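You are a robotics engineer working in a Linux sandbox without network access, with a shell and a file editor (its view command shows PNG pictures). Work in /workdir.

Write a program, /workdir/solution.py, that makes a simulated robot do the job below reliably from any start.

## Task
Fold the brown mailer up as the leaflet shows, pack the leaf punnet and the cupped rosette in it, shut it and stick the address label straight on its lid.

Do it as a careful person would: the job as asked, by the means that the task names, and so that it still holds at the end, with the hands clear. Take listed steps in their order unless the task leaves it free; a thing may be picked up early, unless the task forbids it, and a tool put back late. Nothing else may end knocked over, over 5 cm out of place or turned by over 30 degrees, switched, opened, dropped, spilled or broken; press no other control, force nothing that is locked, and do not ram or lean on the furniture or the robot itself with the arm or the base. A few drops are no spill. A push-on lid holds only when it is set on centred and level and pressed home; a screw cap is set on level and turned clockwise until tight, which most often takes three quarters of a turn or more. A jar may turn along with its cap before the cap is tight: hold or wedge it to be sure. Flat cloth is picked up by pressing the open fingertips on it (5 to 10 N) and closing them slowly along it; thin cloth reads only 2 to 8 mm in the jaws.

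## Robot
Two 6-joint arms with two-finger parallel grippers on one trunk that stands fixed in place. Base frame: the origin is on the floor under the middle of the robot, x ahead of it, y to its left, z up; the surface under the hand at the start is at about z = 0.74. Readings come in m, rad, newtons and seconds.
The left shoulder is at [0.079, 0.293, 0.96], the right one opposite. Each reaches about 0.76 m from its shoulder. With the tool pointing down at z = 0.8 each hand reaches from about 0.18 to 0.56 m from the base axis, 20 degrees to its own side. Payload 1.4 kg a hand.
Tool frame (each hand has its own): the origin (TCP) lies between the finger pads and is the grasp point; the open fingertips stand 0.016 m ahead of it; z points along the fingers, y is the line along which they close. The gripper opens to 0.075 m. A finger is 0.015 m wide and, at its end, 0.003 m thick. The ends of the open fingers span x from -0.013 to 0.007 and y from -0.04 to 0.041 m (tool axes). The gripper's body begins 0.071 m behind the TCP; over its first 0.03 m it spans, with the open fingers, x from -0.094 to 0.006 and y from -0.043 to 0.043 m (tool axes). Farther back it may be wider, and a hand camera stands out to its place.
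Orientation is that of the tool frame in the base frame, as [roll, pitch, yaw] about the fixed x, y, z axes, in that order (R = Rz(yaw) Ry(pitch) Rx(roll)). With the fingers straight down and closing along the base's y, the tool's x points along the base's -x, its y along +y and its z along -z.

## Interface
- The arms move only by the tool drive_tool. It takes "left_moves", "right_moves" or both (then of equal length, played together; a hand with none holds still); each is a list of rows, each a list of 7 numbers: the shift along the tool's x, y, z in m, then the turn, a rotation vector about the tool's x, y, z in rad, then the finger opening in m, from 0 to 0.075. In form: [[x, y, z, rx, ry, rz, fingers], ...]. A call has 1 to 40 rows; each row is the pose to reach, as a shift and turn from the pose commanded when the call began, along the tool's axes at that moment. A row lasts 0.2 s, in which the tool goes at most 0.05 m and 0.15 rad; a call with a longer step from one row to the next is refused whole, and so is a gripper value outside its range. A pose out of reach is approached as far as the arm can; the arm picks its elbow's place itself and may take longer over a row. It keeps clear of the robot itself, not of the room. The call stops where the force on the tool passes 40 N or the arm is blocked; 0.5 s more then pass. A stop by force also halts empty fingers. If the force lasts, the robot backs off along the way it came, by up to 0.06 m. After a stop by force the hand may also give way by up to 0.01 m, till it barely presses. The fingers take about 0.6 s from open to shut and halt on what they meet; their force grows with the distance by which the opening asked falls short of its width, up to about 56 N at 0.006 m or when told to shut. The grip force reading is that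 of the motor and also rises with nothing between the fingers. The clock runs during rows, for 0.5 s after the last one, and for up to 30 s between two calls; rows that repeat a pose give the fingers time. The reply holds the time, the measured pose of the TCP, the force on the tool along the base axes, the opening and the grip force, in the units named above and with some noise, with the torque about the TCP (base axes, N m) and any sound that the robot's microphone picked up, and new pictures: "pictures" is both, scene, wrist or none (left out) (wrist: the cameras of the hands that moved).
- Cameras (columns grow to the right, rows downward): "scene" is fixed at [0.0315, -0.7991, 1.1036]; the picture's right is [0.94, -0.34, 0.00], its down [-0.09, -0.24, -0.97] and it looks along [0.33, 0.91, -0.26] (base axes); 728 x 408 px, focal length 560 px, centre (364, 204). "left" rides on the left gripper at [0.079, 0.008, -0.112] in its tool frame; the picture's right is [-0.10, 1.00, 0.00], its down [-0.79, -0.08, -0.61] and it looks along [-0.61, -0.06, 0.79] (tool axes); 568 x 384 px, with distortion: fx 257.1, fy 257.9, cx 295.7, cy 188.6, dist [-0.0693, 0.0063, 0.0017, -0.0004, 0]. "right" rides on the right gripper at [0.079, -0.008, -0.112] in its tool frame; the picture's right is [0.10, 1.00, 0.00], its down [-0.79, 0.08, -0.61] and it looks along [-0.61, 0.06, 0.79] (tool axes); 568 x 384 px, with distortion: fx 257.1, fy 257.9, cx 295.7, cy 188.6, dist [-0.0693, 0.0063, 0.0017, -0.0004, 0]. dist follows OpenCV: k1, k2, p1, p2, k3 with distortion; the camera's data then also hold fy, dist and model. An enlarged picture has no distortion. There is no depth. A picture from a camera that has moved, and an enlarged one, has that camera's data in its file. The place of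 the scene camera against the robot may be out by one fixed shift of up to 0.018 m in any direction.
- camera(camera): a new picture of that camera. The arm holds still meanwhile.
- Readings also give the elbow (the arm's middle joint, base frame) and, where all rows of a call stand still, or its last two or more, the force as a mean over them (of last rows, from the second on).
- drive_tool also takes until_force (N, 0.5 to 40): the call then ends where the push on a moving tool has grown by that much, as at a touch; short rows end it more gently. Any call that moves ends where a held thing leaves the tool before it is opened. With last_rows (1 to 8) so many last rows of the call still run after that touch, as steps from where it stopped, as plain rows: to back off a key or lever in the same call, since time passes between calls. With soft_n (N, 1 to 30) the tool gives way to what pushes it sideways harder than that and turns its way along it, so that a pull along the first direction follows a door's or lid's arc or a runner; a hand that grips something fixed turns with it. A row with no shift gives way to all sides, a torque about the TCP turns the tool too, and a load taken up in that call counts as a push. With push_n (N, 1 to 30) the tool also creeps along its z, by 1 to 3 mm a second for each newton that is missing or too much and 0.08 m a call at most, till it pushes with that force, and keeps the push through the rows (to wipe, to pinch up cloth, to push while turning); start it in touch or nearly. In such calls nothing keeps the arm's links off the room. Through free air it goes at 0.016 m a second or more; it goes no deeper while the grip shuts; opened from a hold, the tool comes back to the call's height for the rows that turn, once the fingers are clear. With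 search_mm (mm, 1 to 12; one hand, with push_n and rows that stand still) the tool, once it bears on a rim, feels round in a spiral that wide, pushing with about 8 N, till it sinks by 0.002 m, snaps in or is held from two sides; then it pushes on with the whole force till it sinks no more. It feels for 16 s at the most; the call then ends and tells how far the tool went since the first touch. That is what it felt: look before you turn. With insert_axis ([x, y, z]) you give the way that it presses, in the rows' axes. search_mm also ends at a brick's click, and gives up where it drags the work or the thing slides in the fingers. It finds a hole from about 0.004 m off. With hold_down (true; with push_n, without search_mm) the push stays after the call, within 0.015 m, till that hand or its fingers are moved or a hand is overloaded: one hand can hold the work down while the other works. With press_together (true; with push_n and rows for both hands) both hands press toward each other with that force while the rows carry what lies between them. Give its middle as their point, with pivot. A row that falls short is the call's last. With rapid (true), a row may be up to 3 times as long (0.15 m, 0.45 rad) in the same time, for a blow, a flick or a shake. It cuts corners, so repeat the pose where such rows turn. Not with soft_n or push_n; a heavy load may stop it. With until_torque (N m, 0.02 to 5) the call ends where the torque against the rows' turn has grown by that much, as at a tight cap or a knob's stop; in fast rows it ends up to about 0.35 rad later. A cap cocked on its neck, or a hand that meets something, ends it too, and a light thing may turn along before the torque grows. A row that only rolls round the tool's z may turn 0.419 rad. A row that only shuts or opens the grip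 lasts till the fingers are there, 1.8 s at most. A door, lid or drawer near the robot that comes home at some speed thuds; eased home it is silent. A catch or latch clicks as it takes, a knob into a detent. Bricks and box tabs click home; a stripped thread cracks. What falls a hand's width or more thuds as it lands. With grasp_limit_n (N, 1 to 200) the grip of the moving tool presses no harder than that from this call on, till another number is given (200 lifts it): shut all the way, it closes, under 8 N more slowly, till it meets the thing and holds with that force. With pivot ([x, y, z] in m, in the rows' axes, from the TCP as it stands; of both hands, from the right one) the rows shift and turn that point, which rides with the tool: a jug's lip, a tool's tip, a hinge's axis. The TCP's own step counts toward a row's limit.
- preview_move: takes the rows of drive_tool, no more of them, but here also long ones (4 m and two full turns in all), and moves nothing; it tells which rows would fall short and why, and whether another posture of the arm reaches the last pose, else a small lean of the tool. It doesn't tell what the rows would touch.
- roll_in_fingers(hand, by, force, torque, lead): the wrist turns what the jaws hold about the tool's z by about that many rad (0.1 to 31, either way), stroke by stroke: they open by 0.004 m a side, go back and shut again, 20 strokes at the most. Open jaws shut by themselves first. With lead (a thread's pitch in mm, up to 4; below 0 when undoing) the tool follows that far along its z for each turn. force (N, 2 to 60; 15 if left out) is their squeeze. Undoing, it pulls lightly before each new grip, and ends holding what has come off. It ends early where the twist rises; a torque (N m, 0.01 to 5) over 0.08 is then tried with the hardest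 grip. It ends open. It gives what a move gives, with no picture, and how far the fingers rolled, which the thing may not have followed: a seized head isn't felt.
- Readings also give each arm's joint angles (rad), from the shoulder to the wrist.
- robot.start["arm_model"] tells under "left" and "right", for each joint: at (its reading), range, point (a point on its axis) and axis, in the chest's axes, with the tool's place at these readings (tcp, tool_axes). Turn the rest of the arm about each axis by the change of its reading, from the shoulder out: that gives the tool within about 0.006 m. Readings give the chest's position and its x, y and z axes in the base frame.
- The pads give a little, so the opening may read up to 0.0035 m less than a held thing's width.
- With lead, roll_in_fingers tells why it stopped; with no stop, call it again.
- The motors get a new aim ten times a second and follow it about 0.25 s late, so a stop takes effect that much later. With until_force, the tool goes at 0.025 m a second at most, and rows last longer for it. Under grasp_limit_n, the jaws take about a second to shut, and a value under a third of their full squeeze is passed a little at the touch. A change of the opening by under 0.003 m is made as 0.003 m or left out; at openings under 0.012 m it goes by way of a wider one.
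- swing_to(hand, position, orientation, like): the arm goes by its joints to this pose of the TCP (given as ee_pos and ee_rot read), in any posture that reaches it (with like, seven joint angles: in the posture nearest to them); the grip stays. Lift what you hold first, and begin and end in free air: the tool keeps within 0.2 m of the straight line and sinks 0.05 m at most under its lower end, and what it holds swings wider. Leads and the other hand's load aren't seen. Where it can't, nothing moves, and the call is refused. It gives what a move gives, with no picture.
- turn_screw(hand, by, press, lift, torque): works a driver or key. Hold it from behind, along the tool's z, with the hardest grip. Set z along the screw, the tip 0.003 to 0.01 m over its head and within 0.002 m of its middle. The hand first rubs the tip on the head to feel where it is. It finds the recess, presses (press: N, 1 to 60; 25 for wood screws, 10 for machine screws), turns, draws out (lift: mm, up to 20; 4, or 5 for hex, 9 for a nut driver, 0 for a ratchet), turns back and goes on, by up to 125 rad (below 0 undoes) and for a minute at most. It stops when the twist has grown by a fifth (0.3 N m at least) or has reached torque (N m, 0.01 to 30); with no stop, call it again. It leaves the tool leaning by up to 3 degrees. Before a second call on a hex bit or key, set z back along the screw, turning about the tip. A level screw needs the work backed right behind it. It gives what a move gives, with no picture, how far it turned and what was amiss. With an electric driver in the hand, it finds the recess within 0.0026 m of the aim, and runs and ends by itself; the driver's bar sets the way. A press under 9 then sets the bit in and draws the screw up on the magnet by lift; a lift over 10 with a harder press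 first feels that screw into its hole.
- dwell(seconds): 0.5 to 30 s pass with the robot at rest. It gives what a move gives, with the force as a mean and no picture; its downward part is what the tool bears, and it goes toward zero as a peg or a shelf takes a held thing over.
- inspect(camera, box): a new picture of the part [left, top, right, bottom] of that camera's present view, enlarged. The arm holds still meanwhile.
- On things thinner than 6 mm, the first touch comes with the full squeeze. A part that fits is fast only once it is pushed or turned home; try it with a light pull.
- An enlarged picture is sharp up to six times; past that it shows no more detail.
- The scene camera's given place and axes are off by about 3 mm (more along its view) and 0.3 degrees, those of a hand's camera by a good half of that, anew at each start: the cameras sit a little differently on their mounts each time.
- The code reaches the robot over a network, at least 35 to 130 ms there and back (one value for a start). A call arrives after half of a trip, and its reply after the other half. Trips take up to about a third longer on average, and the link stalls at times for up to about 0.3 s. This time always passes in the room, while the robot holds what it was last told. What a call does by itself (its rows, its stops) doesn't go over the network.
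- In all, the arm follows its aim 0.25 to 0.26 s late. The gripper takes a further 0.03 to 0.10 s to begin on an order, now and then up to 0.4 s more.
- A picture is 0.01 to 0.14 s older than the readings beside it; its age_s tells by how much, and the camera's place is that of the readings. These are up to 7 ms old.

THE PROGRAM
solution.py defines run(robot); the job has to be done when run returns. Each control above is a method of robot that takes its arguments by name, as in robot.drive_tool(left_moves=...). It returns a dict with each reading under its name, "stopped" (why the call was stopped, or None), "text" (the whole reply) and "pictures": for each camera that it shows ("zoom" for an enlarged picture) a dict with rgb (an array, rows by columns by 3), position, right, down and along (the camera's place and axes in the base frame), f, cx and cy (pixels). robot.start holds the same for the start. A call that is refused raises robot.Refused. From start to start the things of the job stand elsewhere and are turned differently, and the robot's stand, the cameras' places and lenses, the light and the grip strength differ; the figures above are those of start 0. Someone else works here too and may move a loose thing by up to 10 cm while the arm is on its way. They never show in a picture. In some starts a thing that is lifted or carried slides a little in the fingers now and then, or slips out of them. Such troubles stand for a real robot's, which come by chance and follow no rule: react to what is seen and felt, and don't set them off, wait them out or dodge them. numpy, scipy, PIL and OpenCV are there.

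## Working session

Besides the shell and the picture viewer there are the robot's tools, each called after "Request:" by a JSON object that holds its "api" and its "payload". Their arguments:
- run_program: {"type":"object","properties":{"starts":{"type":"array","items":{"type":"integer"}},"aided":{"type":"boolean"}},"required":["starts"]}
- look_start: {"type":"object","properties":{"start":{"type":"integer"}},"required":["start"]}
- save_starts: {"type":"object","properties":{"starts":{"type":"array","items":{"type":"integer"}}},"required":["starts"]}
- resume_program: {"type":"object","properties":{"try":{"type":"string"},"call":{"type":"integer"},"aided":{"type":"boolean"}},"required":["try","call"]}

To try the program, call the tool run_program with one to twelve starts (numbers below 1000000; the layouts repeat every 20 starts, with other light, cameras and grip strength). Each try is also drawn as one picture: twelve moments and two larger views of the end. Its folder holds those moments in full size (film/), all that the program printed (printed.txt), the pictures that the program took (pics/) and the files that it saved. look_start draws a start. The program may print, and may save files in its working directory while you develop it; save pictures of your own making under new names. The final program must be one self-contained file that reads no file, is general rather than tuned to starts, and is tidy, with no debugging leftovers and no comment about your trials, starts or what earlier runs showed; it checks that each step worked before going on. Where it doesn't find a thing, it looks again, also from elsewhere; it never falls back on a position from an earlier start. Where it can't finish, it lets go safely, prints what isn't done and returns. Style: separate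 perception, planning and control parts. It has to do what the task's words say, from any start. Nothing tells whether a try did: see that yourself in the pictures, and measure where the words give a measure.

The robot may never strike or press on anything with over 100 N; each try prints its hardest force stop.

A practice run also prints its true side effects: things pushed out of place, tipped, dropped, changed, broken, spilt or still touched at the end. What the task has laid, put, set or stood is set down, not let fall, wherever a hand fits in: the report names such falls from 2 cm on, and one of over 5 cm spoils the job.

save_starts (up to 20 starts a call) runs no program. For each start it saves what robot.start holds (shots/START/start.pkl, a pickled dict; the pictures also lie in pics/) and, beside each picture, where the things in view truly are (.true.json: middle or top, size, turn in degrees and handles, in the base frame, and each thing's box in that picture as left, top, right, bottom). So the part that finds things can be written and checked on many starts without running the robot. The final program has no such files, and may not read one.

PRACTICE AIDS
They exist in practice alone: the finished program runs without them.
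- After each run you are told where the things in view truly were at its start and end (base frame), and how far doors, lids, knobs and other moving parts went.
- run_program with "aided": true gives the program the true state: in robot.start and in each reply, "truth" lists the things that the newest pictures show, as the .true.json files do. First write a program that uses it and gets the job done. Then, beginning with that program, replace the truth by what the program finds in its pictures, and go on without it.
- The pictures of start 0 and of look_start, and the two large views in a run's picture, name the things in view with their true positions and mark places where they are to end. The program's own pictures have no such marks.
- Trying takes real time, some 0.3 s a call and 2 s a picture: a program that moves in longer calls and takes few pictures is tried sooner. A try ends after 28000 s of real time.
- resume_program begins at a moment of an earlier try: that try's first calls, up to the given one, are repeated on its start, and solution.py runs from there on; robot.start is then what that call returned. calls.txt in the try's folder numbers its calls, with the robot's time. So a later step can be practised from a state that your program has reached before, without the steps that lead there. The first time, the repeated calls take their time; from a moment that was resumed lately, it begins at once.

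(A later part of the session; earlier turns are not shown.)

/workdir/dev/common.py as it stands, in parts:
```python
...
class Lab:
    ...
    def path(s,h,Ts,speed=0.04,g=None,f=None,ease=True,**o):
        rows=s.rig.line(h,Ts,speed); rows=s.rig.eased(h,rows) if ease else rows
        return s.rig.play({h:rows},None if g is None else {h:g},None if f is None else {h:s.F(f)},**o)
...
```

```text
truly, at the end (base frame, m): brown mailer middle [0.387, 0.005, 0.741], turned -100.0 degrees; leaf punnet middle [0.386, -0.025, 0.751], turned 171.0 degrees; cupped rosette middle [0.398, 0.041, 0.754], turned 86.0 degrees; address label middle [0.387, -0.019, 0.804], turned -100.0 degrees; label feeder middle [0.369, -0.366, 0.777], turned -124.0 degrees; small brown potting board middle [0.452, 0.315, 0.746], turned 137.0 degrees; brown mailer right wall top middle [0.374, -0.074, 0.805], turned to 87.0 degrees (shut 90.0, open 0.0); brown mailer left wall top middle [0.4, 0.084, 0.804], turned to 93.4 degrees (shut 90.0, open 0.0); brown mailer left front ear middle [0.373, 0.089, 0.772], turned to 89.4 degrees (shut 90.0, open 0.0); brown mailer right outer wall middle [0.373, -0.077, 0.773], turned to 89.6 degrees (shut 90.0, open 0.0); brown mailer left outer wall middle [0.401, 0.087, 0.773], turned to 89.6 degrees (shut 90.0, open 0.0); brown mailer right inner wall middle [0.374, -0.07, 0.774], turned to 92.4 degrees (shut 90.0, open 0.0); brown mailer right lid wing middle [0.377, -0.064, 0.779], turned to 95.1 degrees (shut 90.0, open 0.0); brown mailer right front ear middle [0.346, -0.069, 0.772], turned to 89.4 degrees (shut 90.0, open 0.0); brown mailer left inner wall middle [0.4, 0.08, 0.773], turned to 85.9 degrees (shut 90.0, open 0.0); brown mailer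 left lid wing middle [0.401, 0.075, 0.779], turned to 91.3 degrees (shut 90.0, open 0.0)
truly, parts that move: brown mailer left front ear turns from 90 (shut) to 0 (open) degrees: -0 at the start, -0.1 to 162.2 on the way, 89.4 at the end; brown mailer left outer wall turns from 90 (shut) to 0 (open) degrees: -0 at the start, -0 to 91 on the way, 89.6 at the end; brown mailer left wall top turns from 90 (shut) to 0 (open) degrees: -0 at the start, -0.1 to 94.8 on the way, 93.4 at the end; brown mailer right outer wall turns from 90 (shut) to 0 (open) degrees: -0 at the start, -0 to 90.5 on the way, 89.6 at the end; brown mailer right back ear turns from 90 (shut) to 0 (open) degrees: 0 at the start, -44.6 to 157.8 on the way, 89.4 at the end; brown mailer left inner wall turns from 90 (shut) to 0 (open) degrees: -0 at the start, -0 to 111.4 on the way, 85.9 at the end; brown mailer right wall top turns from 90 (shut) to 0 (open) degrees: -0 at the start, -0 to 99.4 on the way, 87 at the end; brown mailer front wall turns from 90 (shut) to 0 (open) degrees: 0 at the start, 0 to 97.2 on the way, 89.2 at the end
packing the rosette: the rosette is no longer there; looking again

start 90: the program ran to its end; ended at 2345 s after 842 calls; force stops 0; side effects: none; picture: runs/128_start90/film.png
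truly, at the start (base frame, m): brown mailer middle [0.364, -0.058, 0.741], turned -63.0 degrees; leaf punnet middle [0.511, 0.295, 0.76], turned 90.0 degrees; brown mailer inside top [0.368, -0.056, 0.743], turned -63.0 degrees; cupped rosette middle [0.411, 0.295, 0.763], turned 90.0 degrees; address label middle [0.415, -0.343, 0.815], turned -94.0 degrees; brown mailer front wall middle [0.293, -0.095, 0.741], turned to 0.0 degrees (shut 90.0, open 0.0); brown mailer left inner wall middle [0.28, 0.105, 0.741], turned to -0.0 degrees (shut 90.0, open 0.0); brown mailer left wall top middle [0.295, 0.075, 0.741], turned to -0.0 degrees (shut 90.0, open 0.0); brown mailer right front ear middle [0.341, -0.184, 0.741], turned to -0.0 degrees (shut 90.0, open 0.0); brown mailer left outer wall middle [0.311, 0.044, 0.741], turned to -0.0 degrees (shut 90.0, open 0.0); brown mailer left back ear middle [0.388, 0.069, 0.741], turned to 0.0 degrees (shut 90.0, open 0.0); brown mailer right outer wall middle [0.417, -0.16, 0.741], turned to -0.0 degrees (shut 90.0, open 0.0); brown mailer left front ear middle [0.247, -0.004, 0.741], turned to -0.0 degrees (shut 90.0, open 0.0); brown mailer right wall top middle [0.433, -0.191, 0.741], turned to -0.0 degrees (shut 90.0, open 0.0); brown mailer back wall middle [0.436, -0.021, 0.741], turned to -0.0 degrees (shut 90.0, open 0.0); brown mailer left lid wing middle [0.462, 0.1, 0.741], turned to 0.0 degrees (shut 90.0, open 0.0)
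truly, at the end (base frame, m): leaf punnet middle [0.382, -0.002, 0.751], turned 160.0 degrees; cupped rosette middle [0.406, 0.057, 0.754], turned 158.0 degrees; address label middle [0.382, -0.007, 0.804], turned -111.0 degrees; label feeder middle [0.461, -0.346, 0.777], turned -94.0 degrees; small brown potting board middle [0.461, 0.295, 0.746], turned 90.0 degrees; brown mailer left wall top middle [0.417, 0.098, 0.805], turned to 84.6 degrees (shut 90.0, open 0.0); brown mailer left outer wall middle [0.418, 0.101, 0.773], turned to 89.6 degrees (shut 90.0, open 0.0); brown mailer left inner wall middle [0.415, 0.094, 0.774], turned to 94.7 degrees (shut 90.0, open 0.0); brown mailer left lid wing middle [0.415, 0.088, 0.779], turned to 92.8 degrees (shut 90.0, open 0.0); brown mailer left back ear middle [0.442, 0.088, 0.771], turned to 89.4 degrees (shut 90.0, open 0.0); brown mailer right wall top middle [0.361, -0.052, 0.804], turned to 93.7 degrees (shut 90.0, open 0.0); brown mailer right outer wall middle [0.359, -0.056, 0.773], turned to 89.6 degrees (shut 90.0, open 0.0); brown mailer right inner wall middle [0.362, -0.049, 0.773], turned to 85.6 degrees (shut 90.0, open 0.0); brown mailer right lid wing middle [0.366, -0.044, 0.779], turned to 93.2 degrees (shut 90.0, open 0.0); brown mailer lid middle [0.389, 0.023, 0.802], turned to 91.5 degrees (shut 90.0, open 0.0); brown mailer front wall middle [0.342, 0.04, 0.773], turned to 89.2 degrees (shut 90.0, open 0.0)
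truly, parts that move: brown mailer front wall turns from 90 (shut) to 0 (open) degrees: 0 at the start, 0 to 98.1 on the way, 89.2 at the end; brown mailer left inner wall turns from 90 (shut) to 0 (open) degrees: -0 at the start, -0 to 110.3 on the way, 94.7 at the end; brown mailer left wall top turns from 90 (shut) to 0 (open) degrees: -0 at the start, -0.1 to 99.4 on the way, 84.6 at the end; brown mailer right front ear turns from 90 (shut) to 0 (open) degrees: -0 at the start, -7.1 to 162.7 on the way, 89.4 at the end; brown mailer left outer wall turns from 90 (shut) to 0 (open) degrees: -0 at the start, -0 to 90.5 on the way, 89.6 at the end; brown mailer left back ear turns from 90 (shut) to 0 (open) degrees: 0 at the start, -27.7 to 160.6 on the way, 89.4 at the end; brown mailer right outer wall turns from 90 (shut) to 0 (open) degrees: -0 at the start, -0 to 90.8 on the way, 89.6 at the end; brown mailer left front ear turns from 90 (shut) to 0 (open) degrees: -0 at the start, -1.6 to 156.9 on the way, 89.4 at the end
the right wing fold: the mailer is not where it was expected; looking again

start 91: the program ran to its end; ended at 2382 s after 837 calls; force stops 0; side effects: none; picture: runs/128_start91/film.png
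truly, at the start (base frame, m): brown mailer middle [0.288, 0.091, 0.741], turned -96.0 degrees; leaf punnet middle [0.44, 0.447, 0.76], turned -103.0 degrees; brown mailer inside top [0.292, 0.091, 0.743], turned -96.0 degrees; cupped rosette middle [0.537, 0.424, 0.763], turned -103.0 degrees; address label middle [0.363, -0.184, 0.815], turned -120.0 degrees; brown mailer right outer wall middle [0.276, -0.023, 0.741], turned to -0.0 degrees (shut 90.0, open 0.0); brown mailer left inner wall middle [0.306, 0.274, 0.741], turned to -0.0 degrees (shut 90.0, open 0.0); brown mailer right front ear middle [0.199, -0.002, 0.741], turned to -0.0 degrees (shut 90.0, open 0.0); brown mailer left wall top middle [0.303, 0.24, 0.741], turned to -0.0 degrees (shut 90.0, open 0.0); brown mailer right wall top middle [0.273, -0.058, 0.741], turned to -0.0 degrees (shut 90.0, open 0.0); brown mailer front wall middle [0.208, 0.099, 0.741], turned to 0.0 degrees (shut 90.0, open 0.0); brown mailer right back ear middle [0.356, -0.017, 0.741], turned to 0.0 degrees (shut 90.0, open 0.0); brown mailer left outer wall middle [0.299, 0.206, 0.741], turned to -0.0 degrees (shut 90.0, open 0.0); brown mailer left front ear middle [0.219, 0.2, 0.741], turned to -0.0 degrees (shut 90.0, open 0.0); brown mailer right inner wall middle [0.269, -0.092, 0.741], turned to -0.0 degrees (shut 90.0, open 0.0); brown mailer back wall middle [0.368, 0.083, 0.741], turned to -0.0 degrees (shut 90.0, open 0.0)
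truly, at the end (base frame, m): brown mailer middle [0.343, 0.031, 0.741], turned -99.0 degrees; leaf punnet middle [0.339, 0.001, 0.751], turned 173.0 degrees; cupped rosette middle [0.36, 0.066, 0.754], turned -118.0 degrees; address label middle [0.341, 0.004, 0.804], turned -99.0 degrees; label feeder middle [0.404, -0.207, 0.777], turned -120.0 degrees; small brown potting board middle [0.488, 0.436, 0.746], turned -103.0 degrees; brown mailer left wall top middle [0.355, 0.111, 0.804], turned to 93.7 degrees (shut 90.0, open 0.0); brown mailer left outer wall middle [0.356, 0.114, 0.773], turned to 89.6 degrees (shut 90.0, open 0.0); brown mailer left front ear middle [0.328, 0.115, 0.772], turned to 89.4 degrees (shut 90.0, open 0.0); brown mailer left lid wing middle [0.356, 0.102, 0.779], turned to 91.6 degrees (shut 90.0, open 0.0); brown mailer left inner wall middle [0.355, 0.107, 0.773], turned to 85.6 degrees (shut 90.0, open 0.0); brown mailer left back ear middle [0.382, 0.106, 0.771], turned to 89.4 degrees (shut 90.0, open 0.0); brown mailer lid middle [0.343, 0.031, 0.802], turned to 91.5 degrees (shut 90.0, open 0.0); brown mailer right wall top middle [0.33, -0.048, 0.804], turned to 91.9 degrees (shut 90.0, open 0.0); brown mailer front wall middle [0.294, 0.039, 0.773], turned to 89.2 degrees (shut 90.0, open 0.0); brown mailer tuck flap middle [0.297, 0.039, 0.772], turned to 88.1 degrees (shut 90.0, open 0.0)
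truly, parts that move: brown mailer right outer wall turns from 90 (shut) to 0 (open) degrees: -0 at the start, -0 to 90.4 on the way, 89.6 at the end; brown mailer left inner wall turns from 90 (shut) to 0 (open) degrees: -0 at the start, -0 to 111.2 on the way, 85.6 at the end; brown mailer right front ear turns from 90 (shut) to 0 (open) degrees: -0 at the start, -3.8 to 158.3 on the way, 89.4 at the end; brown mailer left wall top turns from 90 (shut) to 0 (open) degrees: -0 at the start, -0.3 to 99.3 on the way, 93.7 at the end; brown mailer right wall top turns from 90 (shut) to 0 (open) degrees: -0 at the start, -0.1 to 99.6 on the way, 91.9 at the end; brown mailer front wall turns from 90 (shut) to 0 (open) degrees: 0 at the start, 0 to 97.2 on the way, 89.2 at the end; brown mailer right back ear turns from 90 (shut) to 0 (open) degrees: 0 at the start, -14.8 to 160.5 on the way, 89.4 at the end; brown mailer left outer wall turns from 90 (shut) to 0 (open) degrees: -0 at the start, -0.1 to 90.5 on the way, 89.6 at the end

start 92: the program ran to its end; ended at 2098 s after 772 calls; force stops 0; side effects: none; picture: runs/128_start92/film.png
truly, at the start (base frame, m): brown mailer middle [0.287, -0.039, 0.741], turned -73.0 degrees; leaf punnet middle [0.295, 0.293, 0.76], turned -118.0 degrees; brown mailer inside top [0.291, -0.037, 0.743], turned -73.0 degrees; cupped rosette middle [0.384, 0.247, 0.763], turned -118.0 degrees; address label middle [0.343, -0.408, 0.815], turned -71.0 degrees; small brown potting board middle [0.339, 0.27, 0.746], turned -118.0 degrees; brown mailer left back ear middle [0.334, 0.081, 0.741], turned to 0.0 degrees (shut 90.0, open 0.0); brown mailer left lid wing middle [0.412, 0.098, 0.741],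 turned to 0.0 degrees (shut 90.0, open 0.0); brown mailer left inner wall middle [0.234, 0.137, 0.741], turned to -0.0 degrees (shut 90.0, open 0.0); brown mailer left wall top middle [0.244, 0.105, 0.741], turned to -0.0 degrees (shut 90.0, open 0.0); brown mailer left outer wall middle [0.254, 0.072, 0.741], turned to -0.0 degrees (shut 90.0, open 0.0); brown mailer right front ear middle [0.241, -0.158, 0.741], turned to -0.0 degrees (shut 90.0, open 0.0); brown mailer front wall middle [0.211, -0.062, 0.741], turned to 0.0 degrees (shut 90.0, open 0.0); brown mailer right outer wall middle [0.32, -0.149, 0.741], turned to -0.0 degrees (shut 90.0, open 0.0); brown mailer right wall top middle [0.33, -0.182, 0.741], turned to -0.0 degrees (shut 90.0, open 0.0); brown mailer lid middle [0.44, 0.007, 0.741], turned to -0.0 degrees (shut 90.0, open 0.0)
truly, at the end (base frame, m): brown mailer middle [0.328, -0.041, 0.741], turned -71.0 degrees; leaf punnet middle [0.338, -0.068, 0.751], turned -157.0 degrees; cupped rosette middle [0.324, -0.001, 0.754], turned -63.0 degrees; address label middle [0.331, -0.067, 0.804], turned -71.0 degrees; label feeder middle [0.387, -0.393, 0.777], turned -71.0 degrees; small brown potting board middle [0.339, 0.27, 0.746], turned -118.0 degrees; brown mailer right wall top middle [0.354, -0.117, 0.805], turned to 90.3 degrees (shut 90.0, open 0.0); brown mailer right front ear middle [0.328, -0.126, 0.772], turned to 89.4 degrees (shut 90.0, open 0.0); brown mailer right outer wall middle [0.355, -0.12, 0.773], turned to 89.6 degrees (shut 90.0, open 0.0); brown mailer right lid wing middle [0.353, -0.108, 0.779], turned to 90.7 degrees (shut 90.0, open 0.0); brown mailer right inner wall middle [0.353, -0.113, 0.774], turned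 to 89.1 degrees (shut 90.0, open 0.0); brown mailer lid middle [0.328, -0.041, 0.802], turned to 91.5 degrees (shut 90.0, open 0.0); brown mailer front wall middle [0.281, -0.057, 0.773], turned to 89.2 degrees (shut 90.0, open 0.0); brown mailer tuck flap middle [0.284, -0.056, 0.772], turned to 88.1 degrees (shut 90.0, open 0.0); brown mailer left wall top middle [0.302, 0.035, 0.805], turned to 90.0 degrees (shut 90.0, open 0.0); brown mailer left back ear middle [0.327, 0.044, 0.771], turned to 89.4 degrees (shut 90.0, open 0.0)
truly, parts that move: brown mailer left back ear turns from 90 (shut) to 0 (open) degrees: 0 at the start, -27.8 to 158.7 on the way, 89.4 at the end; brown mailer left lid wing turns from 90 (shut) to 0 (open) degrees: 0 at the start, 0 to 155.7 on the way, 92.9 at the end; brown mailer left inner wall turns from 90 (shut) to 0 (open) degrees: -0 at the start, -0 to 98.8 on the way, 89.3 at the end; brown mailer left wall top turns from 90 (shut) to 0 (open) degrees: -0 at the start, -0.2 to 99.4 on the way, 90 at the end; brown mailer left outer wall turns from 90 (shut) to 0 (open) degrees: -0 at the start, -0 to 90.5 on the way, 89.6 at the end; brown mailer right front ear turns from 90 (shut) to 0 (open) degrees: -0 at the start, -0.2 to 157.7 on the way, 89.4 at the end; brown mailer front wall turns from 90 (shut) to 0 (open) degrees: 0 at the start, 0 to 97 on the way, 89.2 at the end; brown mailer right outer wall turns from 90 (shut) to 0 (open) degrees: -0 at the start, -0 to 90.5 on the way, 89.6 at the end

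start 93: the program ran to its end; ended at 2171 s after 770 calls; force stops 0; side effects: none; picture: runs/128_start93/film.png
truly, at the start (base frame, m): brown mailer middle [0.354, 0.104, 0.741], turned -87.0 degrees; leaf punnet middle [0.504, 0.366, 0.76], turned 53.0 degrees; brown mailer inside top [0.358, 0.105, 0.743], turned -87.0 degrees; cupped rosette middle [0.424, 0.427, 0.763], turned 53.0 degrees; address label middle [0.445, -0.249, 0.815], turned -119.0 degrees; brown mailer right front ear middle [0.281, -0.001, 0.741], turned to -0.0 degrees (shut 90.0, open 0.0); brown mailer right wall top middle [0.363, -0.045, 0.741], turned to -0.0 degrees (shut 90.0, open 0.0); brown mailer right inner wall middle [0.365, -0.079, 0.741], turned to -0.0 degrees (shut 90.0, open 0.0); brown mailer right outer wall middle [0.361, -0.01, 0.741], turned to -0.0 degrees (shut 90.0, open 0.0); brown mailer front wall middle [0.274, 0.1, 0.741], turned to 0.0 degrees (shut 90.0, open 0.0); brown mailer right back ear middle [0.439, 0.008, 0.741], turned to 0.0 degrees (shut 90.0, open 0.0); brown mailer back wall middle [0.434, 0.109, 0.741], turned to -0.0 degrees (shut 90.0, open 0.0); brown mailer right lid wing middle [0.518, 0.019, 0.741], turned to 0.0 degrees (shut 90.0, open 0.0); brown mailer left front ear middle [0.269, 0.201, 0.741], turned to -0.0 degrees (shut 90.0, open 0.0); label feeder middle [0.487, -0.272, 0.777], turned -119.0 degrees; brown mailer left inner wall middle [0.343, 0.288, 0.741], turned to -0.0 degrees (shut 90.0, open 0.0)
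truly, at the end (base frame, m): brown mailer middle [0.401, 0.01, 0.741], turned -103.0 degrees; leaf punnet middle [0.397, -0.019, 0.751], turned -12.0 degrees; cupped rosette middle [0.414, 0.044, 0.754], turned 113.0 degrees; address label middle [0.395, -0.016, 0.804], turned -104.0 degrees; label feeder middle [0.486, -0.271, 0.777], turned -119.0 degrees; small brown potting board middle [0.464, 0.396, 0.746], turned 53.0 degrees; brown mailer left wall top middle [0.419, 0.088, 0.804], turned to 90.7 degrees (shut 90.0, open 0.0); brown mailer right wall top middle [0.382, -0.068, 0.805], turned to 88.7 degrees (shut 90.0, open 0.0); brown mailer left front ear middle [0.392, 0.094, 0.772], turned to 89.4 degrees (shut 90.0, open 0.0); brown mailer left outer wall middle [0.42, 0.091, 0.773], turned to 89.6 degrees (shut 90.0, open 0.0); brown mailer right outer wall middle [0.382, -0.071, 0.773], turned to 89.6 degrees (shut 90.0, open 0.0); brown mailer left inner wall middle [0.418, 0.084, 0.774], turned to 88.7 degrees (shut 90.0, open 0.0); brown mailer left lid wing middle [0.419, 0.079, 0.779], turned to 91.7 degrees (shut 90.0, open 0.0); brown mailer right inner wall middle [0.383, -0.064, 0.774], turned to 90.6 degrees (shut 90.0, open 0.0); brown mailer right lid wing middle [0.386, -0.06, 0.779], turned to 91.0 degrees (shut 90.0, open 0.0); brown mailer right front ear middle [0.355, -0.062, 0.772], turned to 89.4 degrees (shut 90.0, open 0.0)
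truly, parts that move: brown mailer right front ear turns from 90 (shut) to 0 (open) degrees: -0 at the start, -1.5 to 161.1 on the way, 89.4 at the end; brown mailer right wall top turns from 90 (shut) to 0 (open) degrees: -0 at the start, -0.2 to 99 on the way, 88.7 at the end; brown mailer right inner wall turns from 90 (shut) to 0 (open) degrees: -0 at the start, -1.2 to 111.2 on the way, 90.6 at the end; brown mailer right outer wall turns from 90 (shut) to 0 (open) degrees: -0 at the start, -0 to 90.6 on the way, 89.6 at the end; brown mailer front wall turns from 90 (shut) to 0 (open) degrees: 0 at the start, 0 to 96.5 on the way, 89.2 at the end; brown mailer right back ear turns from 90 (shut) to 0 (open) degrees: 0 at the start, -27.7 to 157.5 on the way, 89.4 at the end; brown mailer back wall turns from 90 (shut) to 0 (open) degrees: -0 at the start, -0 to 147.8 on the way, 91.2 at the end; brown mailer right lid wing turns from 90 (shut) to 0 (open) degrees: 0 at the start, -7.8 to 152.5 on the way, 91 at the end
```

```bash
cd /workdir; cp solution.py solution_128.py; cp -r src src_128; ls runs/128_start87 runs/128_start87/film; ls runs/128_start87/pics | tail -30 | grep png | tr '\n' ' '; cat runs/128_start87/printed.txt; python3 - <<'E'
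import cv2,glob,numpy as np,os
ims=[]
for n in range(84,94):
    fs=sorted(glob.glob(f'/workdir/runs/128_start{n}/pics/*.png'),key=lambda f:int(os.path.basename(f).split('_')[0]))
    im=cv2.resize(cv2.imread(fs[-2]),(426,288)); cv2.putText(im,str(n),(5,25),0,.9,(0,0,255),2); ims.append(im)
ims+= [np.zeros_like(ims[0])]*2
cv2.imwrite('/tmp/ends.png',np.vstack([np.hstack(ims[i:i+4]) for i in (0,4,8)]))
E
```

```text
runs/128_start87:
calls.txt
film
film.png
pics
printed.txt
solution.py

runs/128_start87/film:
00_0s.png
01_59s.png
02_115s.png
03_198s.png
04_317s.png
05_536s.png
06_788s.png
07_1031s.png
08_1279s.png
09_1588s.png
10_1978s.png
11_2404s.png
813_zoom.png 815_zoom.png 817_zoom.png 819_zoom.png 829_zoom.png 830_zoom.png 836_zoom.png 856_zoom.png 857_zoom.png 860_zoom.png 888_zoom.png 889_zoom.png 903_zoom.png 904_zoom.png 910_zoom.png the right wall: a move was stopped: stopped in row 3 (left hand): the force on the tool passed its limit at 40 N (the readings are from after the stop); the commanded pose is now the measured one; looking again
the label: the label is not in the jaws; looking again
```

View /tmp/ends.png

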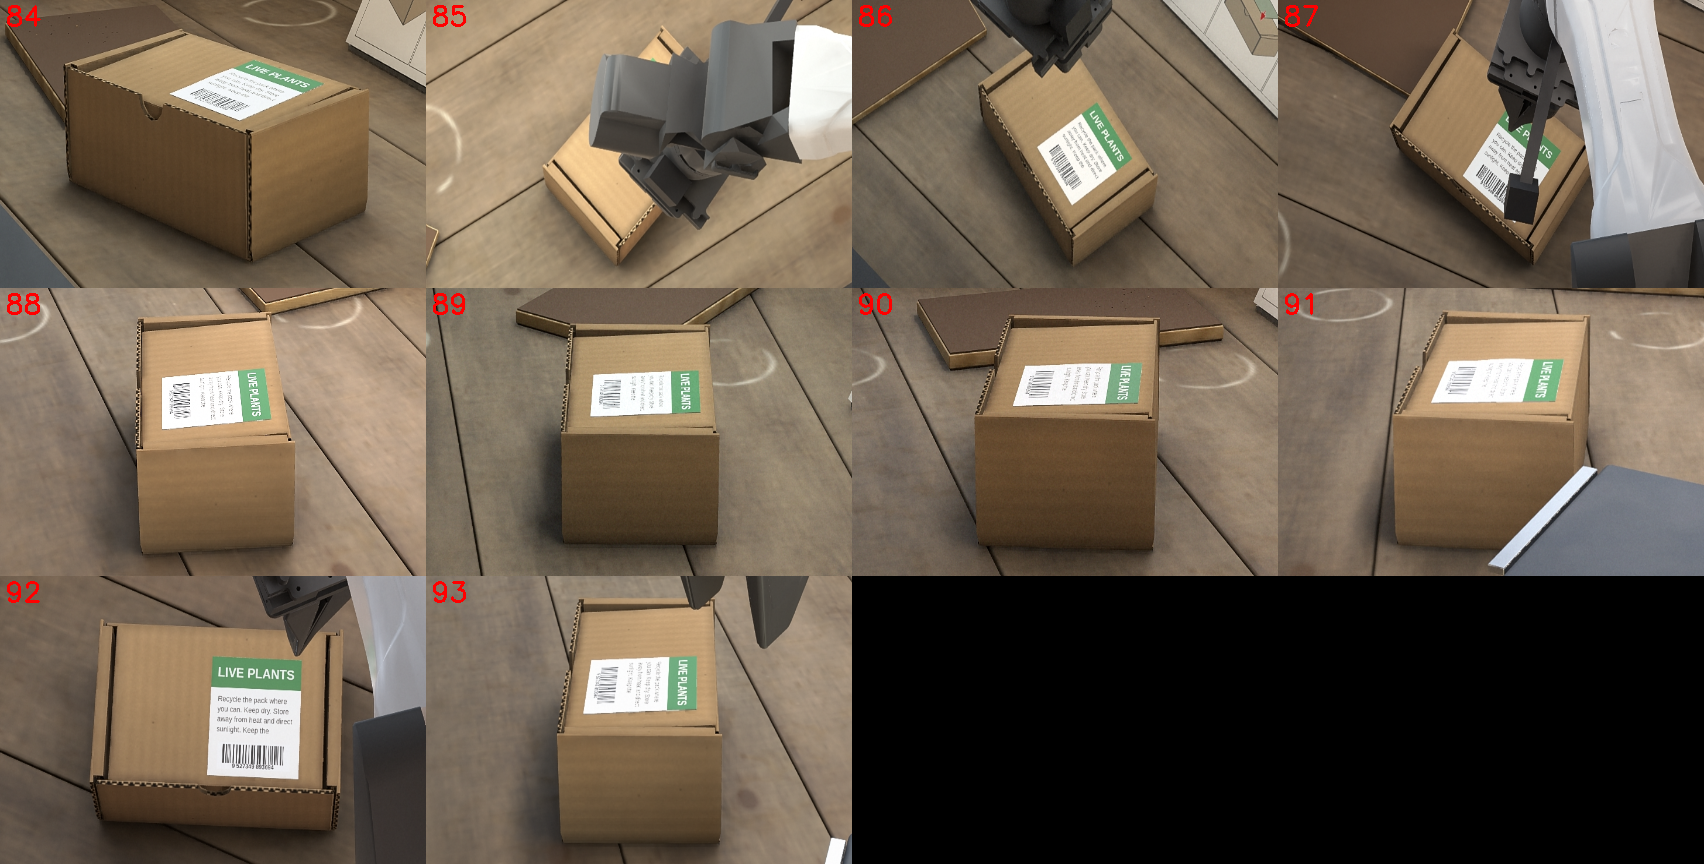

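View /workdir/runs/128_start87/film.png

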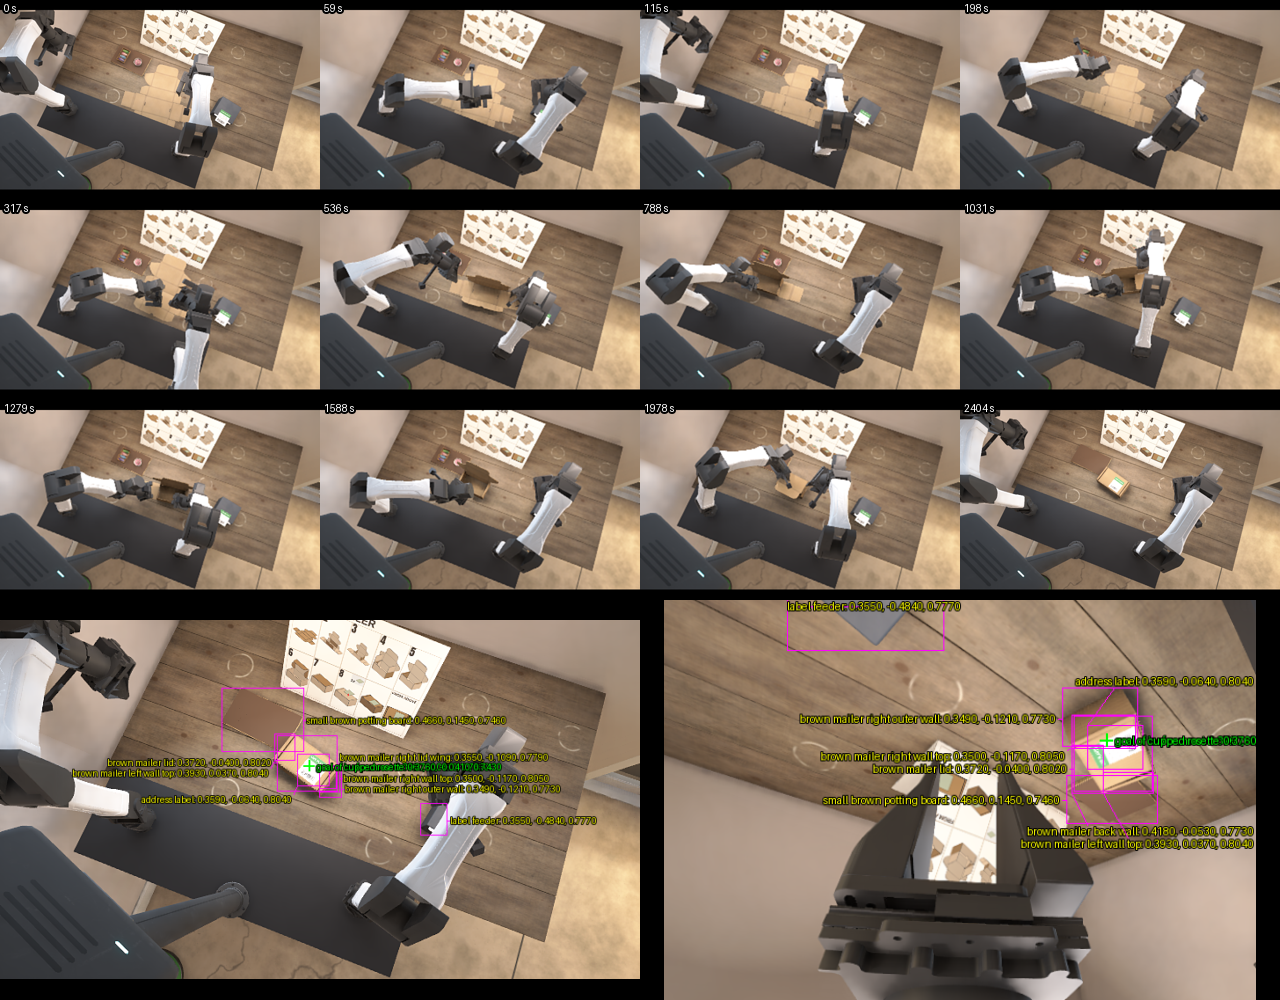

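```bash
cd /workdir; python3 - <<'E'
import cv2,glob,numpy as np,os
def files(n): return sorted(glob.glob(f'/workdir/runs/128_start{n}/pics/*.png'),key=lambda f:int(os.path.basename(f).split('_')[0]))
def sheet(fs,out,cols,size,labels=None):
    ims=[]
    for i,f in enumerate(fs):
        im=cv2.resize(cv2.imread(f),size); cv2.putText(im,labels[i] if labels else os.path.basename(f)[:-4],(5,22),0,.7,(0,0,255),2); ims.append(im)
    ims+=[np.zeros_like(ims[0])]*(-len(ims)%cols)
    cv2.imwrite(out,np.vstack([np.hstack(ims[i:i+cols]) for i in range(0,len(ims),cols)]))
sheet([files(n)[-1] for n in range(84,94)],'/tmp/ends2.png',5,(340,230),[str(n) for n in range(84,94)])
F=files(87); print([os.path.basename(f)[:-4] for f in F][30:])
sheet(F[-20:-5],'/tmp/l87.png',5,(340,230))
E
```

```text
['081_left', '083_zoom', '086_right', '088_zoom', '090_left', '107_zoom', '108_zoom', '115_zoom', '116_zoom', '138_zoom', '139_zoom', '143_zoom', '166_zoom', '167_zoom', '188_zoom', '189_zoom', '191_zoom', '193_zoom', '196_zoom', '216_zoom', '217_zoom', '220_zoom', '240_zoom', '241_zoom', '258_zoom', '259_zoom', '261_zoom', '273_zoom', '274_zoom', '276_zoom', '290_zoom', '291_zoom', '293_zoom', '304_zoom', '305_zoom', '321_zoom', '322_zoom', '324_zoom', '326_zoom', '329_zoom', '341_zoom', '342_zoom', '345_zoom', '347_zoom', '349_zoom', '366_zoom', '367_zoom', '369_zoom', '371_zoom', '373_zoom', '387_zoom', '388_zoom', '390_zoom', '418_zoom', '419_zoom', '421_zoom', '423_zoom', '425_zoom', '441_zoom', '442_zoom', '457_zoom', '458_zoom', '473_zoom', '474_zoom', '481_zoom', '482_zoom', '491_zoom', '492_zoom', '507_zoom', '508_zoom', '510_zoom', '512_zoom', '514_zoom', '546_zoom', '547_zoom', '549_zoom', '551_zoom', '554_zoom', '563_zoom', '564_zoom', '574_zoom', '577_zoom', '578_zoom', '580_zoom',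 '595_zoom', '596_zoom', '611_zoom', '612_zoom', '615_zoom', '619_zoom', '621_zoom', '622_zoom', '624_zoom', '636_zoom', '637_zoom', '653_zoom', '654_zoom', '657_zoom', '660_zoom', '661_zoom', '672_zoom', '673_zoom', '687_zoom', '688_zoom', '704_zoom', '705_zoom', '718_zoom', '719_zoom', '723_zoom', '724_zoom', '739_zoom', '740_zoom', '750_zoom', '751_zoom', '790_zoom', '791_zoom', '797_zoom', '812_zoom', '813_zoom', '815_zoom', '817_zoom', '819_zoom', '829_zoom', '830_zoom', '836_zoom', '856_zoom', '857_zoom', '860_zoom', '888_zoom', '889_zoom', '903_zoom', '904_zoom', '910_zoom']
```

View /tmp/ends2.png

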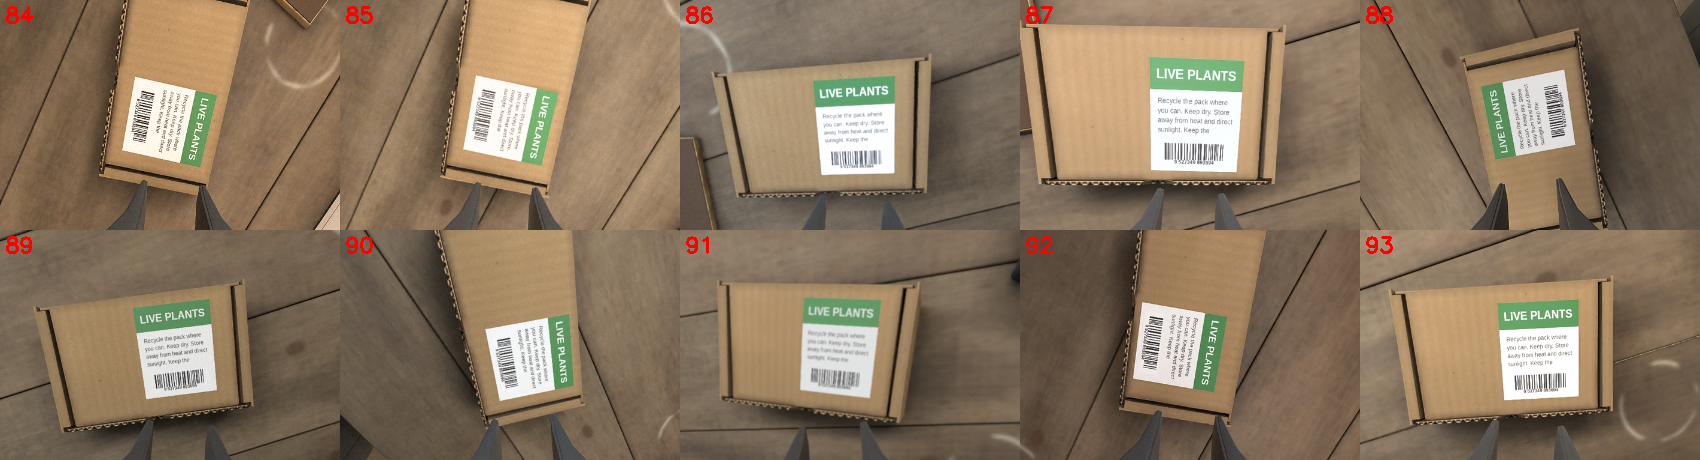

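View /tmp/l87.png

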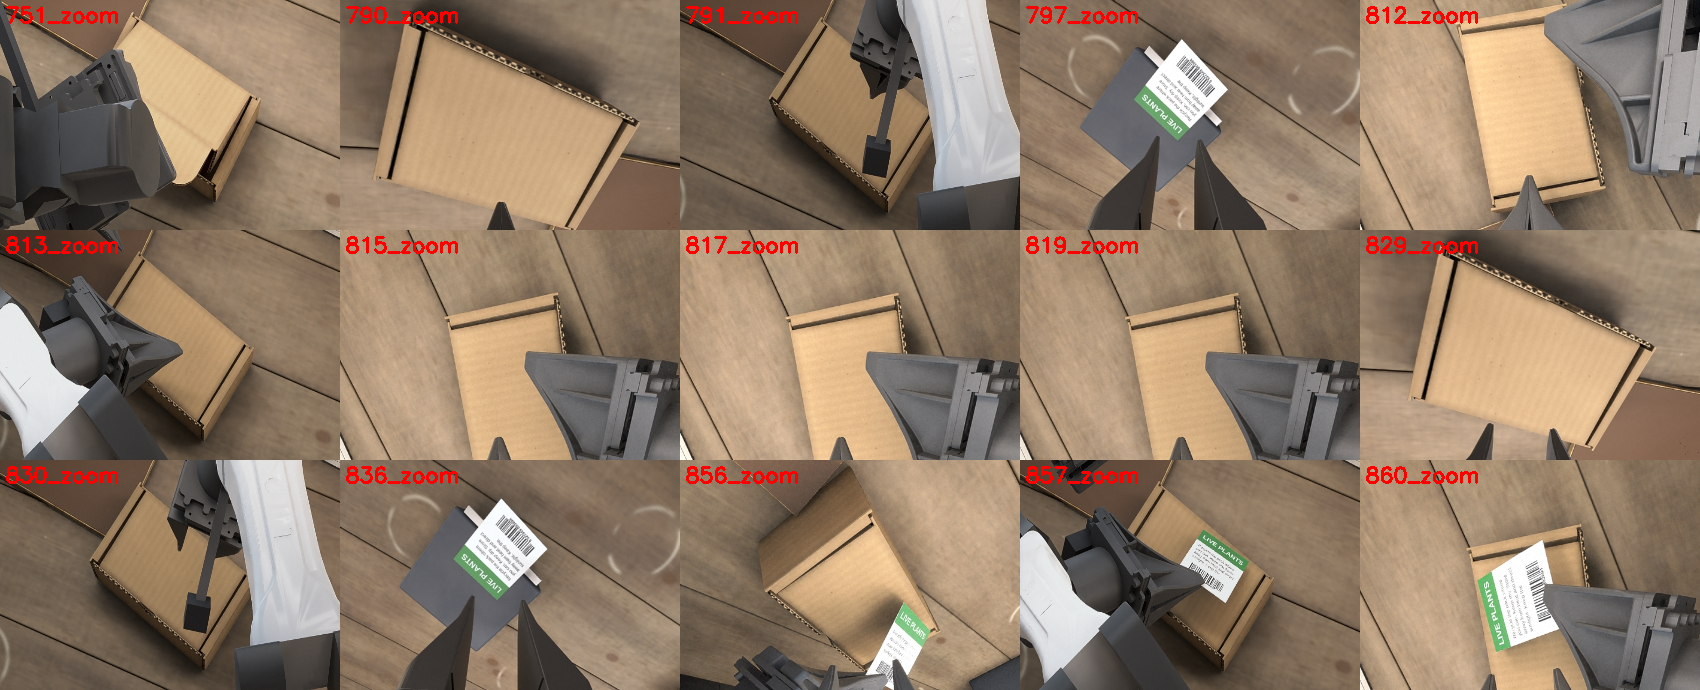

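```bash
cd /workdir; cat > dev/sheet.py <<'E'
import cv2,glob,numpy as np,os,sys
def files(run): return sorted(glob.glob(f'/workdir/runs/{run}/pics/*.png'),key=lambda f:int(os.path.basename(f).split('_')[0]))
def sheet(fs,out,cols=5,size=(340,230),labels=None):
    ims=[]
    for i,f in enumerate(fs):
        im=cv2.resize(cv2.imread(f),size); cv2.putText(im,labels[i] if labels else os.path.basename(f)[:-4],(5,22),0,.7,(0,0,255),2); ims.append(im)
    ims+=[np.zeros_like(ims[0])]*(-len(ims)%cols)
    cv2.imwrite(out,np.vstack([np.hstack(ims[i:i+cols]) for i in range(0,len(ims),cols)]))
if __name__=='__main__':
    run,a,b,out=sys.argv[1:]; sheet([f for f in files(run) if int(a)<=int(os.path.basename(f).split('_')[0])<=int(b)],out)
E
python3 dev/sheet.py 128_start87 440 549 /tmp/f87.png; grep -v -E "drive_tool$|inspect$|camera$" runs/128_start87/calls.txt | head; cat src/k_hands.py
```

```text
105 293.4 s dwell
175 519.5 s dwell
213 649.8 s dwell
227 694.1 s dwell
243 740.3 s dwell
272 841.1 s dwell
291 911.6 s dwell
334 1040.4 s dwell
401 1231.6 s dwell
416 1275.8 s dwell


# ======================================================================
# Control: moves and strokes in the scene
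# ======================================================================

class Hands:
    """Plans moves that keep clear of the scene, and carries them out."""

    def __init__(self, rig, scene):
        self.rig, self.scene = rig, scene

    def judge(self, hand, other_arm=None, without=()):
        other_arm = self.rig[OTHER[hand]].balls() if other_arm is None else other_arm
        return Judge(self.rig[hand], self.scene.things(without), other_arm)

    def room(self, hand, opening):
        blocks = {"table": TABLE} | TRUNK | self.scene.things() | self.scene.mailer.boxes()
        return Room(hand, blocks, self.rig[OTHER[hand]].balls(), opening)

    def go(self, hand, T, opening=None, settle=True):
        """Go to a pose through free air. The jaws shut before they leave, or open once they have room."""
        arm = self.rig[hand]
        opening, arm.bias = arm.opening if opening is None else opening, np.zeros(6)
        if opening < arm.opening - 0.003:
            self.rig.grip(hand, opening, rows=3)
        space = self.room(hand, max(opening, arm.width))
        way = space.way(inverse(hand, arm.goal), inverse(hand, T))
        rows = self.rig.eased(hand, self.rig.swing(hand, [forward(hand, q) for q in way]))
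        gaps = [min(space.gaps(inverse(hand, row)).min(), 0.008) for row in rows]
        if not self.rig.play({hand: rows}, {hand: [arm.opening] * np.argmax(gaps) + [opening]}, {hand: np.zeros(3)}):
            raise Trouble(f"the {hand} arm was stopped on its way")
        arm.learn()
        if settle:
            self.rig.settle(hand, 0.0015, 2)
            arm.learn()
            arm.bias = np.zeros(6)

    def park(self, hand, opening=None):
        s = SIDE[hand]
        T = tip_pose(rot_z(s * 0.5) @ rot_y(-0.3) @ DOWN, [0.34, -s * 0.38, 1.02])
        if opening is not None or not np.allclose(T, self.rig[hand].goal):
            self.go(hand, T, opening, settle=False)

    def plan(self, hand, keys, other_arm=None, without=(), onward=False):
        """A stroke through the keys; `onward`, it starts as the hand now stands."""
        arm = self.rig[hand]
        if onward:
            mailer = self.scene.mailer
            here = Key(mailer, "base", apply(inv(mailer.pose) @ arm.goal, keys[0].tool) / MM, arm.push @ mailer.pose[:3, :3],
                       arm.opening / MM)
            here.tool, here.ways, here.reached = keys[0].tool, arm.goal[None, :3, :3], True
            keys = [here, *keys]
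        return Stroke(self.judge(hand, other_arm, without), keys)

    def follow(self, stroke, approach=True, parts=slice(None)):
        """Carry out a stroke, or some parts of it."""
        hand = stroke.hand
        if stroke.cost > 100:
            raise Trouble(f"the {hand} hand has no room for its next stroke")
        if approach:
            self.go(hand, stroke.rows[0][0], stroke.rows[0][1].opening)
        for rows in stroke.parts()[parts]:
            poses, keys = zip(*rows)
            last = keys[-1]
            self.play({hand: poses}, {hand: [key.opening for key in keys]}, {hand: [key.force() for key in keys]})
            self.scene.mailer = last.mailer
            if last.settle:
                self.rig.settle(hand)
            if last.insist:
                self.insist(hand)
            if last.wait:
                self.rig.dwell(last.wait)

    def do(self, hand, keys, onward=False):
        self.follow(self.plan(hand, keys, onward=onward), not onward)

    def play(self, *rows, **options):
        if not self.rig.play(*rows, **options):
            raise Trouble("a move was stopped: " + str(self.rig.reply["stopped"]))

    def insist(self, hand):
        """Push harder, against the other hand, till the stroke has got where it was meant to."""
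        arm, other = self.rig[hand], self.rig[OTHER[hand]]
        way = unit(arm.push * [1, 1, 0])
        for _ in range(8):
            short = (other.lag() - arm.lag()) @ way
            if short < 0.005:
                return
            self.play({hand: [arm.goal] * 4}, None, {hand: arm.push + way * min(1.2, 0.3 + 50 * short)})
        raise Trouble(f"the {hand} finger does not get on")

    def move(self, hand, *poses, speed=0.04, push=None, **options):
        """Take the fingertips straight through the poses."""
        rows = self.rig.eased(hand, self.rig.line(hand, poses, speed))
        self.play({hand: rows}, None, None if push is None else {hand: push}, **options)

    def press(self, hand, force):
        """Change gradually to a downward push of that force."""
        arm = self.rig[hand]
        self.play({hand: [arm.goal] * 5}, None, {hand: arm.push + np.outer([0.25, 0.5, 0.75, 1], -force * Z - arm.push)})

    def lift(self, hand, height):
        """Ease off and rise from where the fingers are."""
        arm = self.rig[hand]
        arm.goal = shift(arm.lag() * Z) @ arm.goal
        rows = [arm.goal] * 3 + self.rig.line(hand, [shift(height * Z) @ arm.goal], 0.06)
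        self.play({hand: rows}, None, {hand: np.outer([0.6, 0.3, 0], arm.push)})

    @contextlib.contextmanager
    def tipping(self, hand):
        """For a while, lift the front wall that the hand holds down."""
        low = self.rig[hand].goal
        try:
            self.lift(hand, 0.026)
            self.rig.settle(hand, 0.003, 2)
            yield
        finally:
            self.rig[hand].bias = np.zeros(6)
            self.move(hand, low)
            self.press(hand, HOLD_FORCE)

    def let_go(self, hand):
        """Ease off, open the jaws and draw them back in the plane of their pads, along the fingers if the arm can."""
        arm = self.rig[hand]
        with contextlib.suppress(Trouble):
            self.press(hand, 0)
        self.rig.grip(hand, max(arm.opening, arm.width + 0.006, 0.027), grasp_limit_n=200)
        back, slant = grid((0.075, 0.055, 0.035), np.arange(-45, 46, 15) * DEG)
        ends = arm.goal @ shift(-back[:, None] * rot_y(slant)[:, :, 2])
        cost = self.judge(hand, without=EVERYTHING).cost(ends, arm.opening, {}) + np.abs(slant) / (1.5 * DEG) - 500 * back
        with contextlib.suppress(Trouble):
            self.move(hand, ends[np.argmin(cost + 200 * (ends[:, 2, 3] < arm.goal[2, 3]))], speed=0.06)

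    def carry(self, hand, panel, goal, down=0):
        """Move with a held panel till the mailer is in the goal's state."""
        arm, start = self.rig[hand], self.scene.mailer
        grasp = inv(start.poses()[panel]) @ shift(arm.lag() * [1, 1, 0]) @ arm.goal
        self.move(hand, *(start.toward(goal, t).poses()[panel] @ grasp for t in np.arange(1, 9) / 8), speed=0.06, push=-down * Z)
        self.scene.mailer = goal

    def transport(self, hand, site, height=0.012):
        """Lift the mailer a little by its front wall, and set it down at the site, or where it is held up."""
        arm, mailer = self.rig[hand], self.scene.mailer
        self.lift(hand, height)
        self.scene.mailer = mailer.placed(shift(height * Z) @ mailer.site())
        for stop in way_to(mailer, site, self.judge(hand).things)[0]:
            self.carry(hand, "front", mailer.placed(shift(height * Z) @ stop))
            if np.linalg.norm(arm.lag()[:2]) > 0.02:
                back = shift(arm.lag() * [1, 1, 0])
                site, arm.goal = back @ stop, back @ arm.goal
                break
        self.rig.settle(hand, 0.002, 3)
        self.move(hand, shift(-height * Z) @ arm.goal)
        arm.bias = np.zeros(6)
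        self.scene.mailer = mailer.placed(site)

    def make_way(self, stroke):
        """Park the other hand if it is near the stroke."""
        other = OTHER[stroke.hand]
        if gap_between(stroke.swept(), self.rig[other].balls()) < 0.07:
            self.park(other)

    def drag(self, goal, force=DRAG_FORCE):
        """Press the blank with a fingertip of each hand and slide it to the goal."""
        start = self.scene.mailer.site()
        holds = drag_holds(self.scene.mailer, goal, {hand: self.judge(hand, NO_ARM) for hand in HANDS})
        above = {hand: shift(0.03 * Z) @ start @ holds[hand] for hand in HANDS}
        if gap_between(arm_balls("left", inverse("left", above["left"]), 0), self.rig["right"].balls()) < 0.05:
            self.park("right")
        for hand in HANDS:
            self.go(hand, above[hand], 0.0)
        self.play({h: self.rig.eased(h, self.rig.line(h, [shift(1.5 * MM * Z) @ start @ holds[h]], 0.04)) for h in HANDS})
        self.play({h: [start @ holds[h]] * 3 for h in HANDS}, None, {h: np.outer([0.4, 0.8, 1], -force * Z) for h in HANDS})
        ways = {h: apply(goal @ holds[h], TIP) - apply(start @ holds[h], TIP) for h in HANDS}
        count = int(max(map(np.linalg.norm, ways.values())) / 0.008) + 3
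        stages = [blend(start, goal, min(k / count, 1), np.zeros(3)) for k in range(1, count + 3)]
        self.play({h: [stage @ holds[h] for stage in stages] for h in HANDS}, None,
                  {h: force * (0.42 * ways[h] / (np.linalg.norm(ways[h]) + 0.002) - Z) for h in HANDS})
        for _ in range(2):
            self.play({h: [self.rig[h].goal] * 3 for h in HANDS}, None,
                      {h: self.rig[h].push - np.clip(100 * self.rig[h].lag(), -1.5, 1.5) * [1, 1, 0] for h in HANDS})
        self.scene.mailer = self.scene.mailer.placed(goal)
        ends = {h: shift(self.rig[h].lag() * [1, 1, 0]) @ self.rig[h].goal for h in HANDS}
        self.play({h: [shift(z * MM * Z) @ ends[h] for z in (0, 0, 0, 4, 12, 30, 50, 60)] for h in HANDS}, None,
                  {h: np.outer([1, 0.5, 0], -force * Z) for h in HANDS})
```

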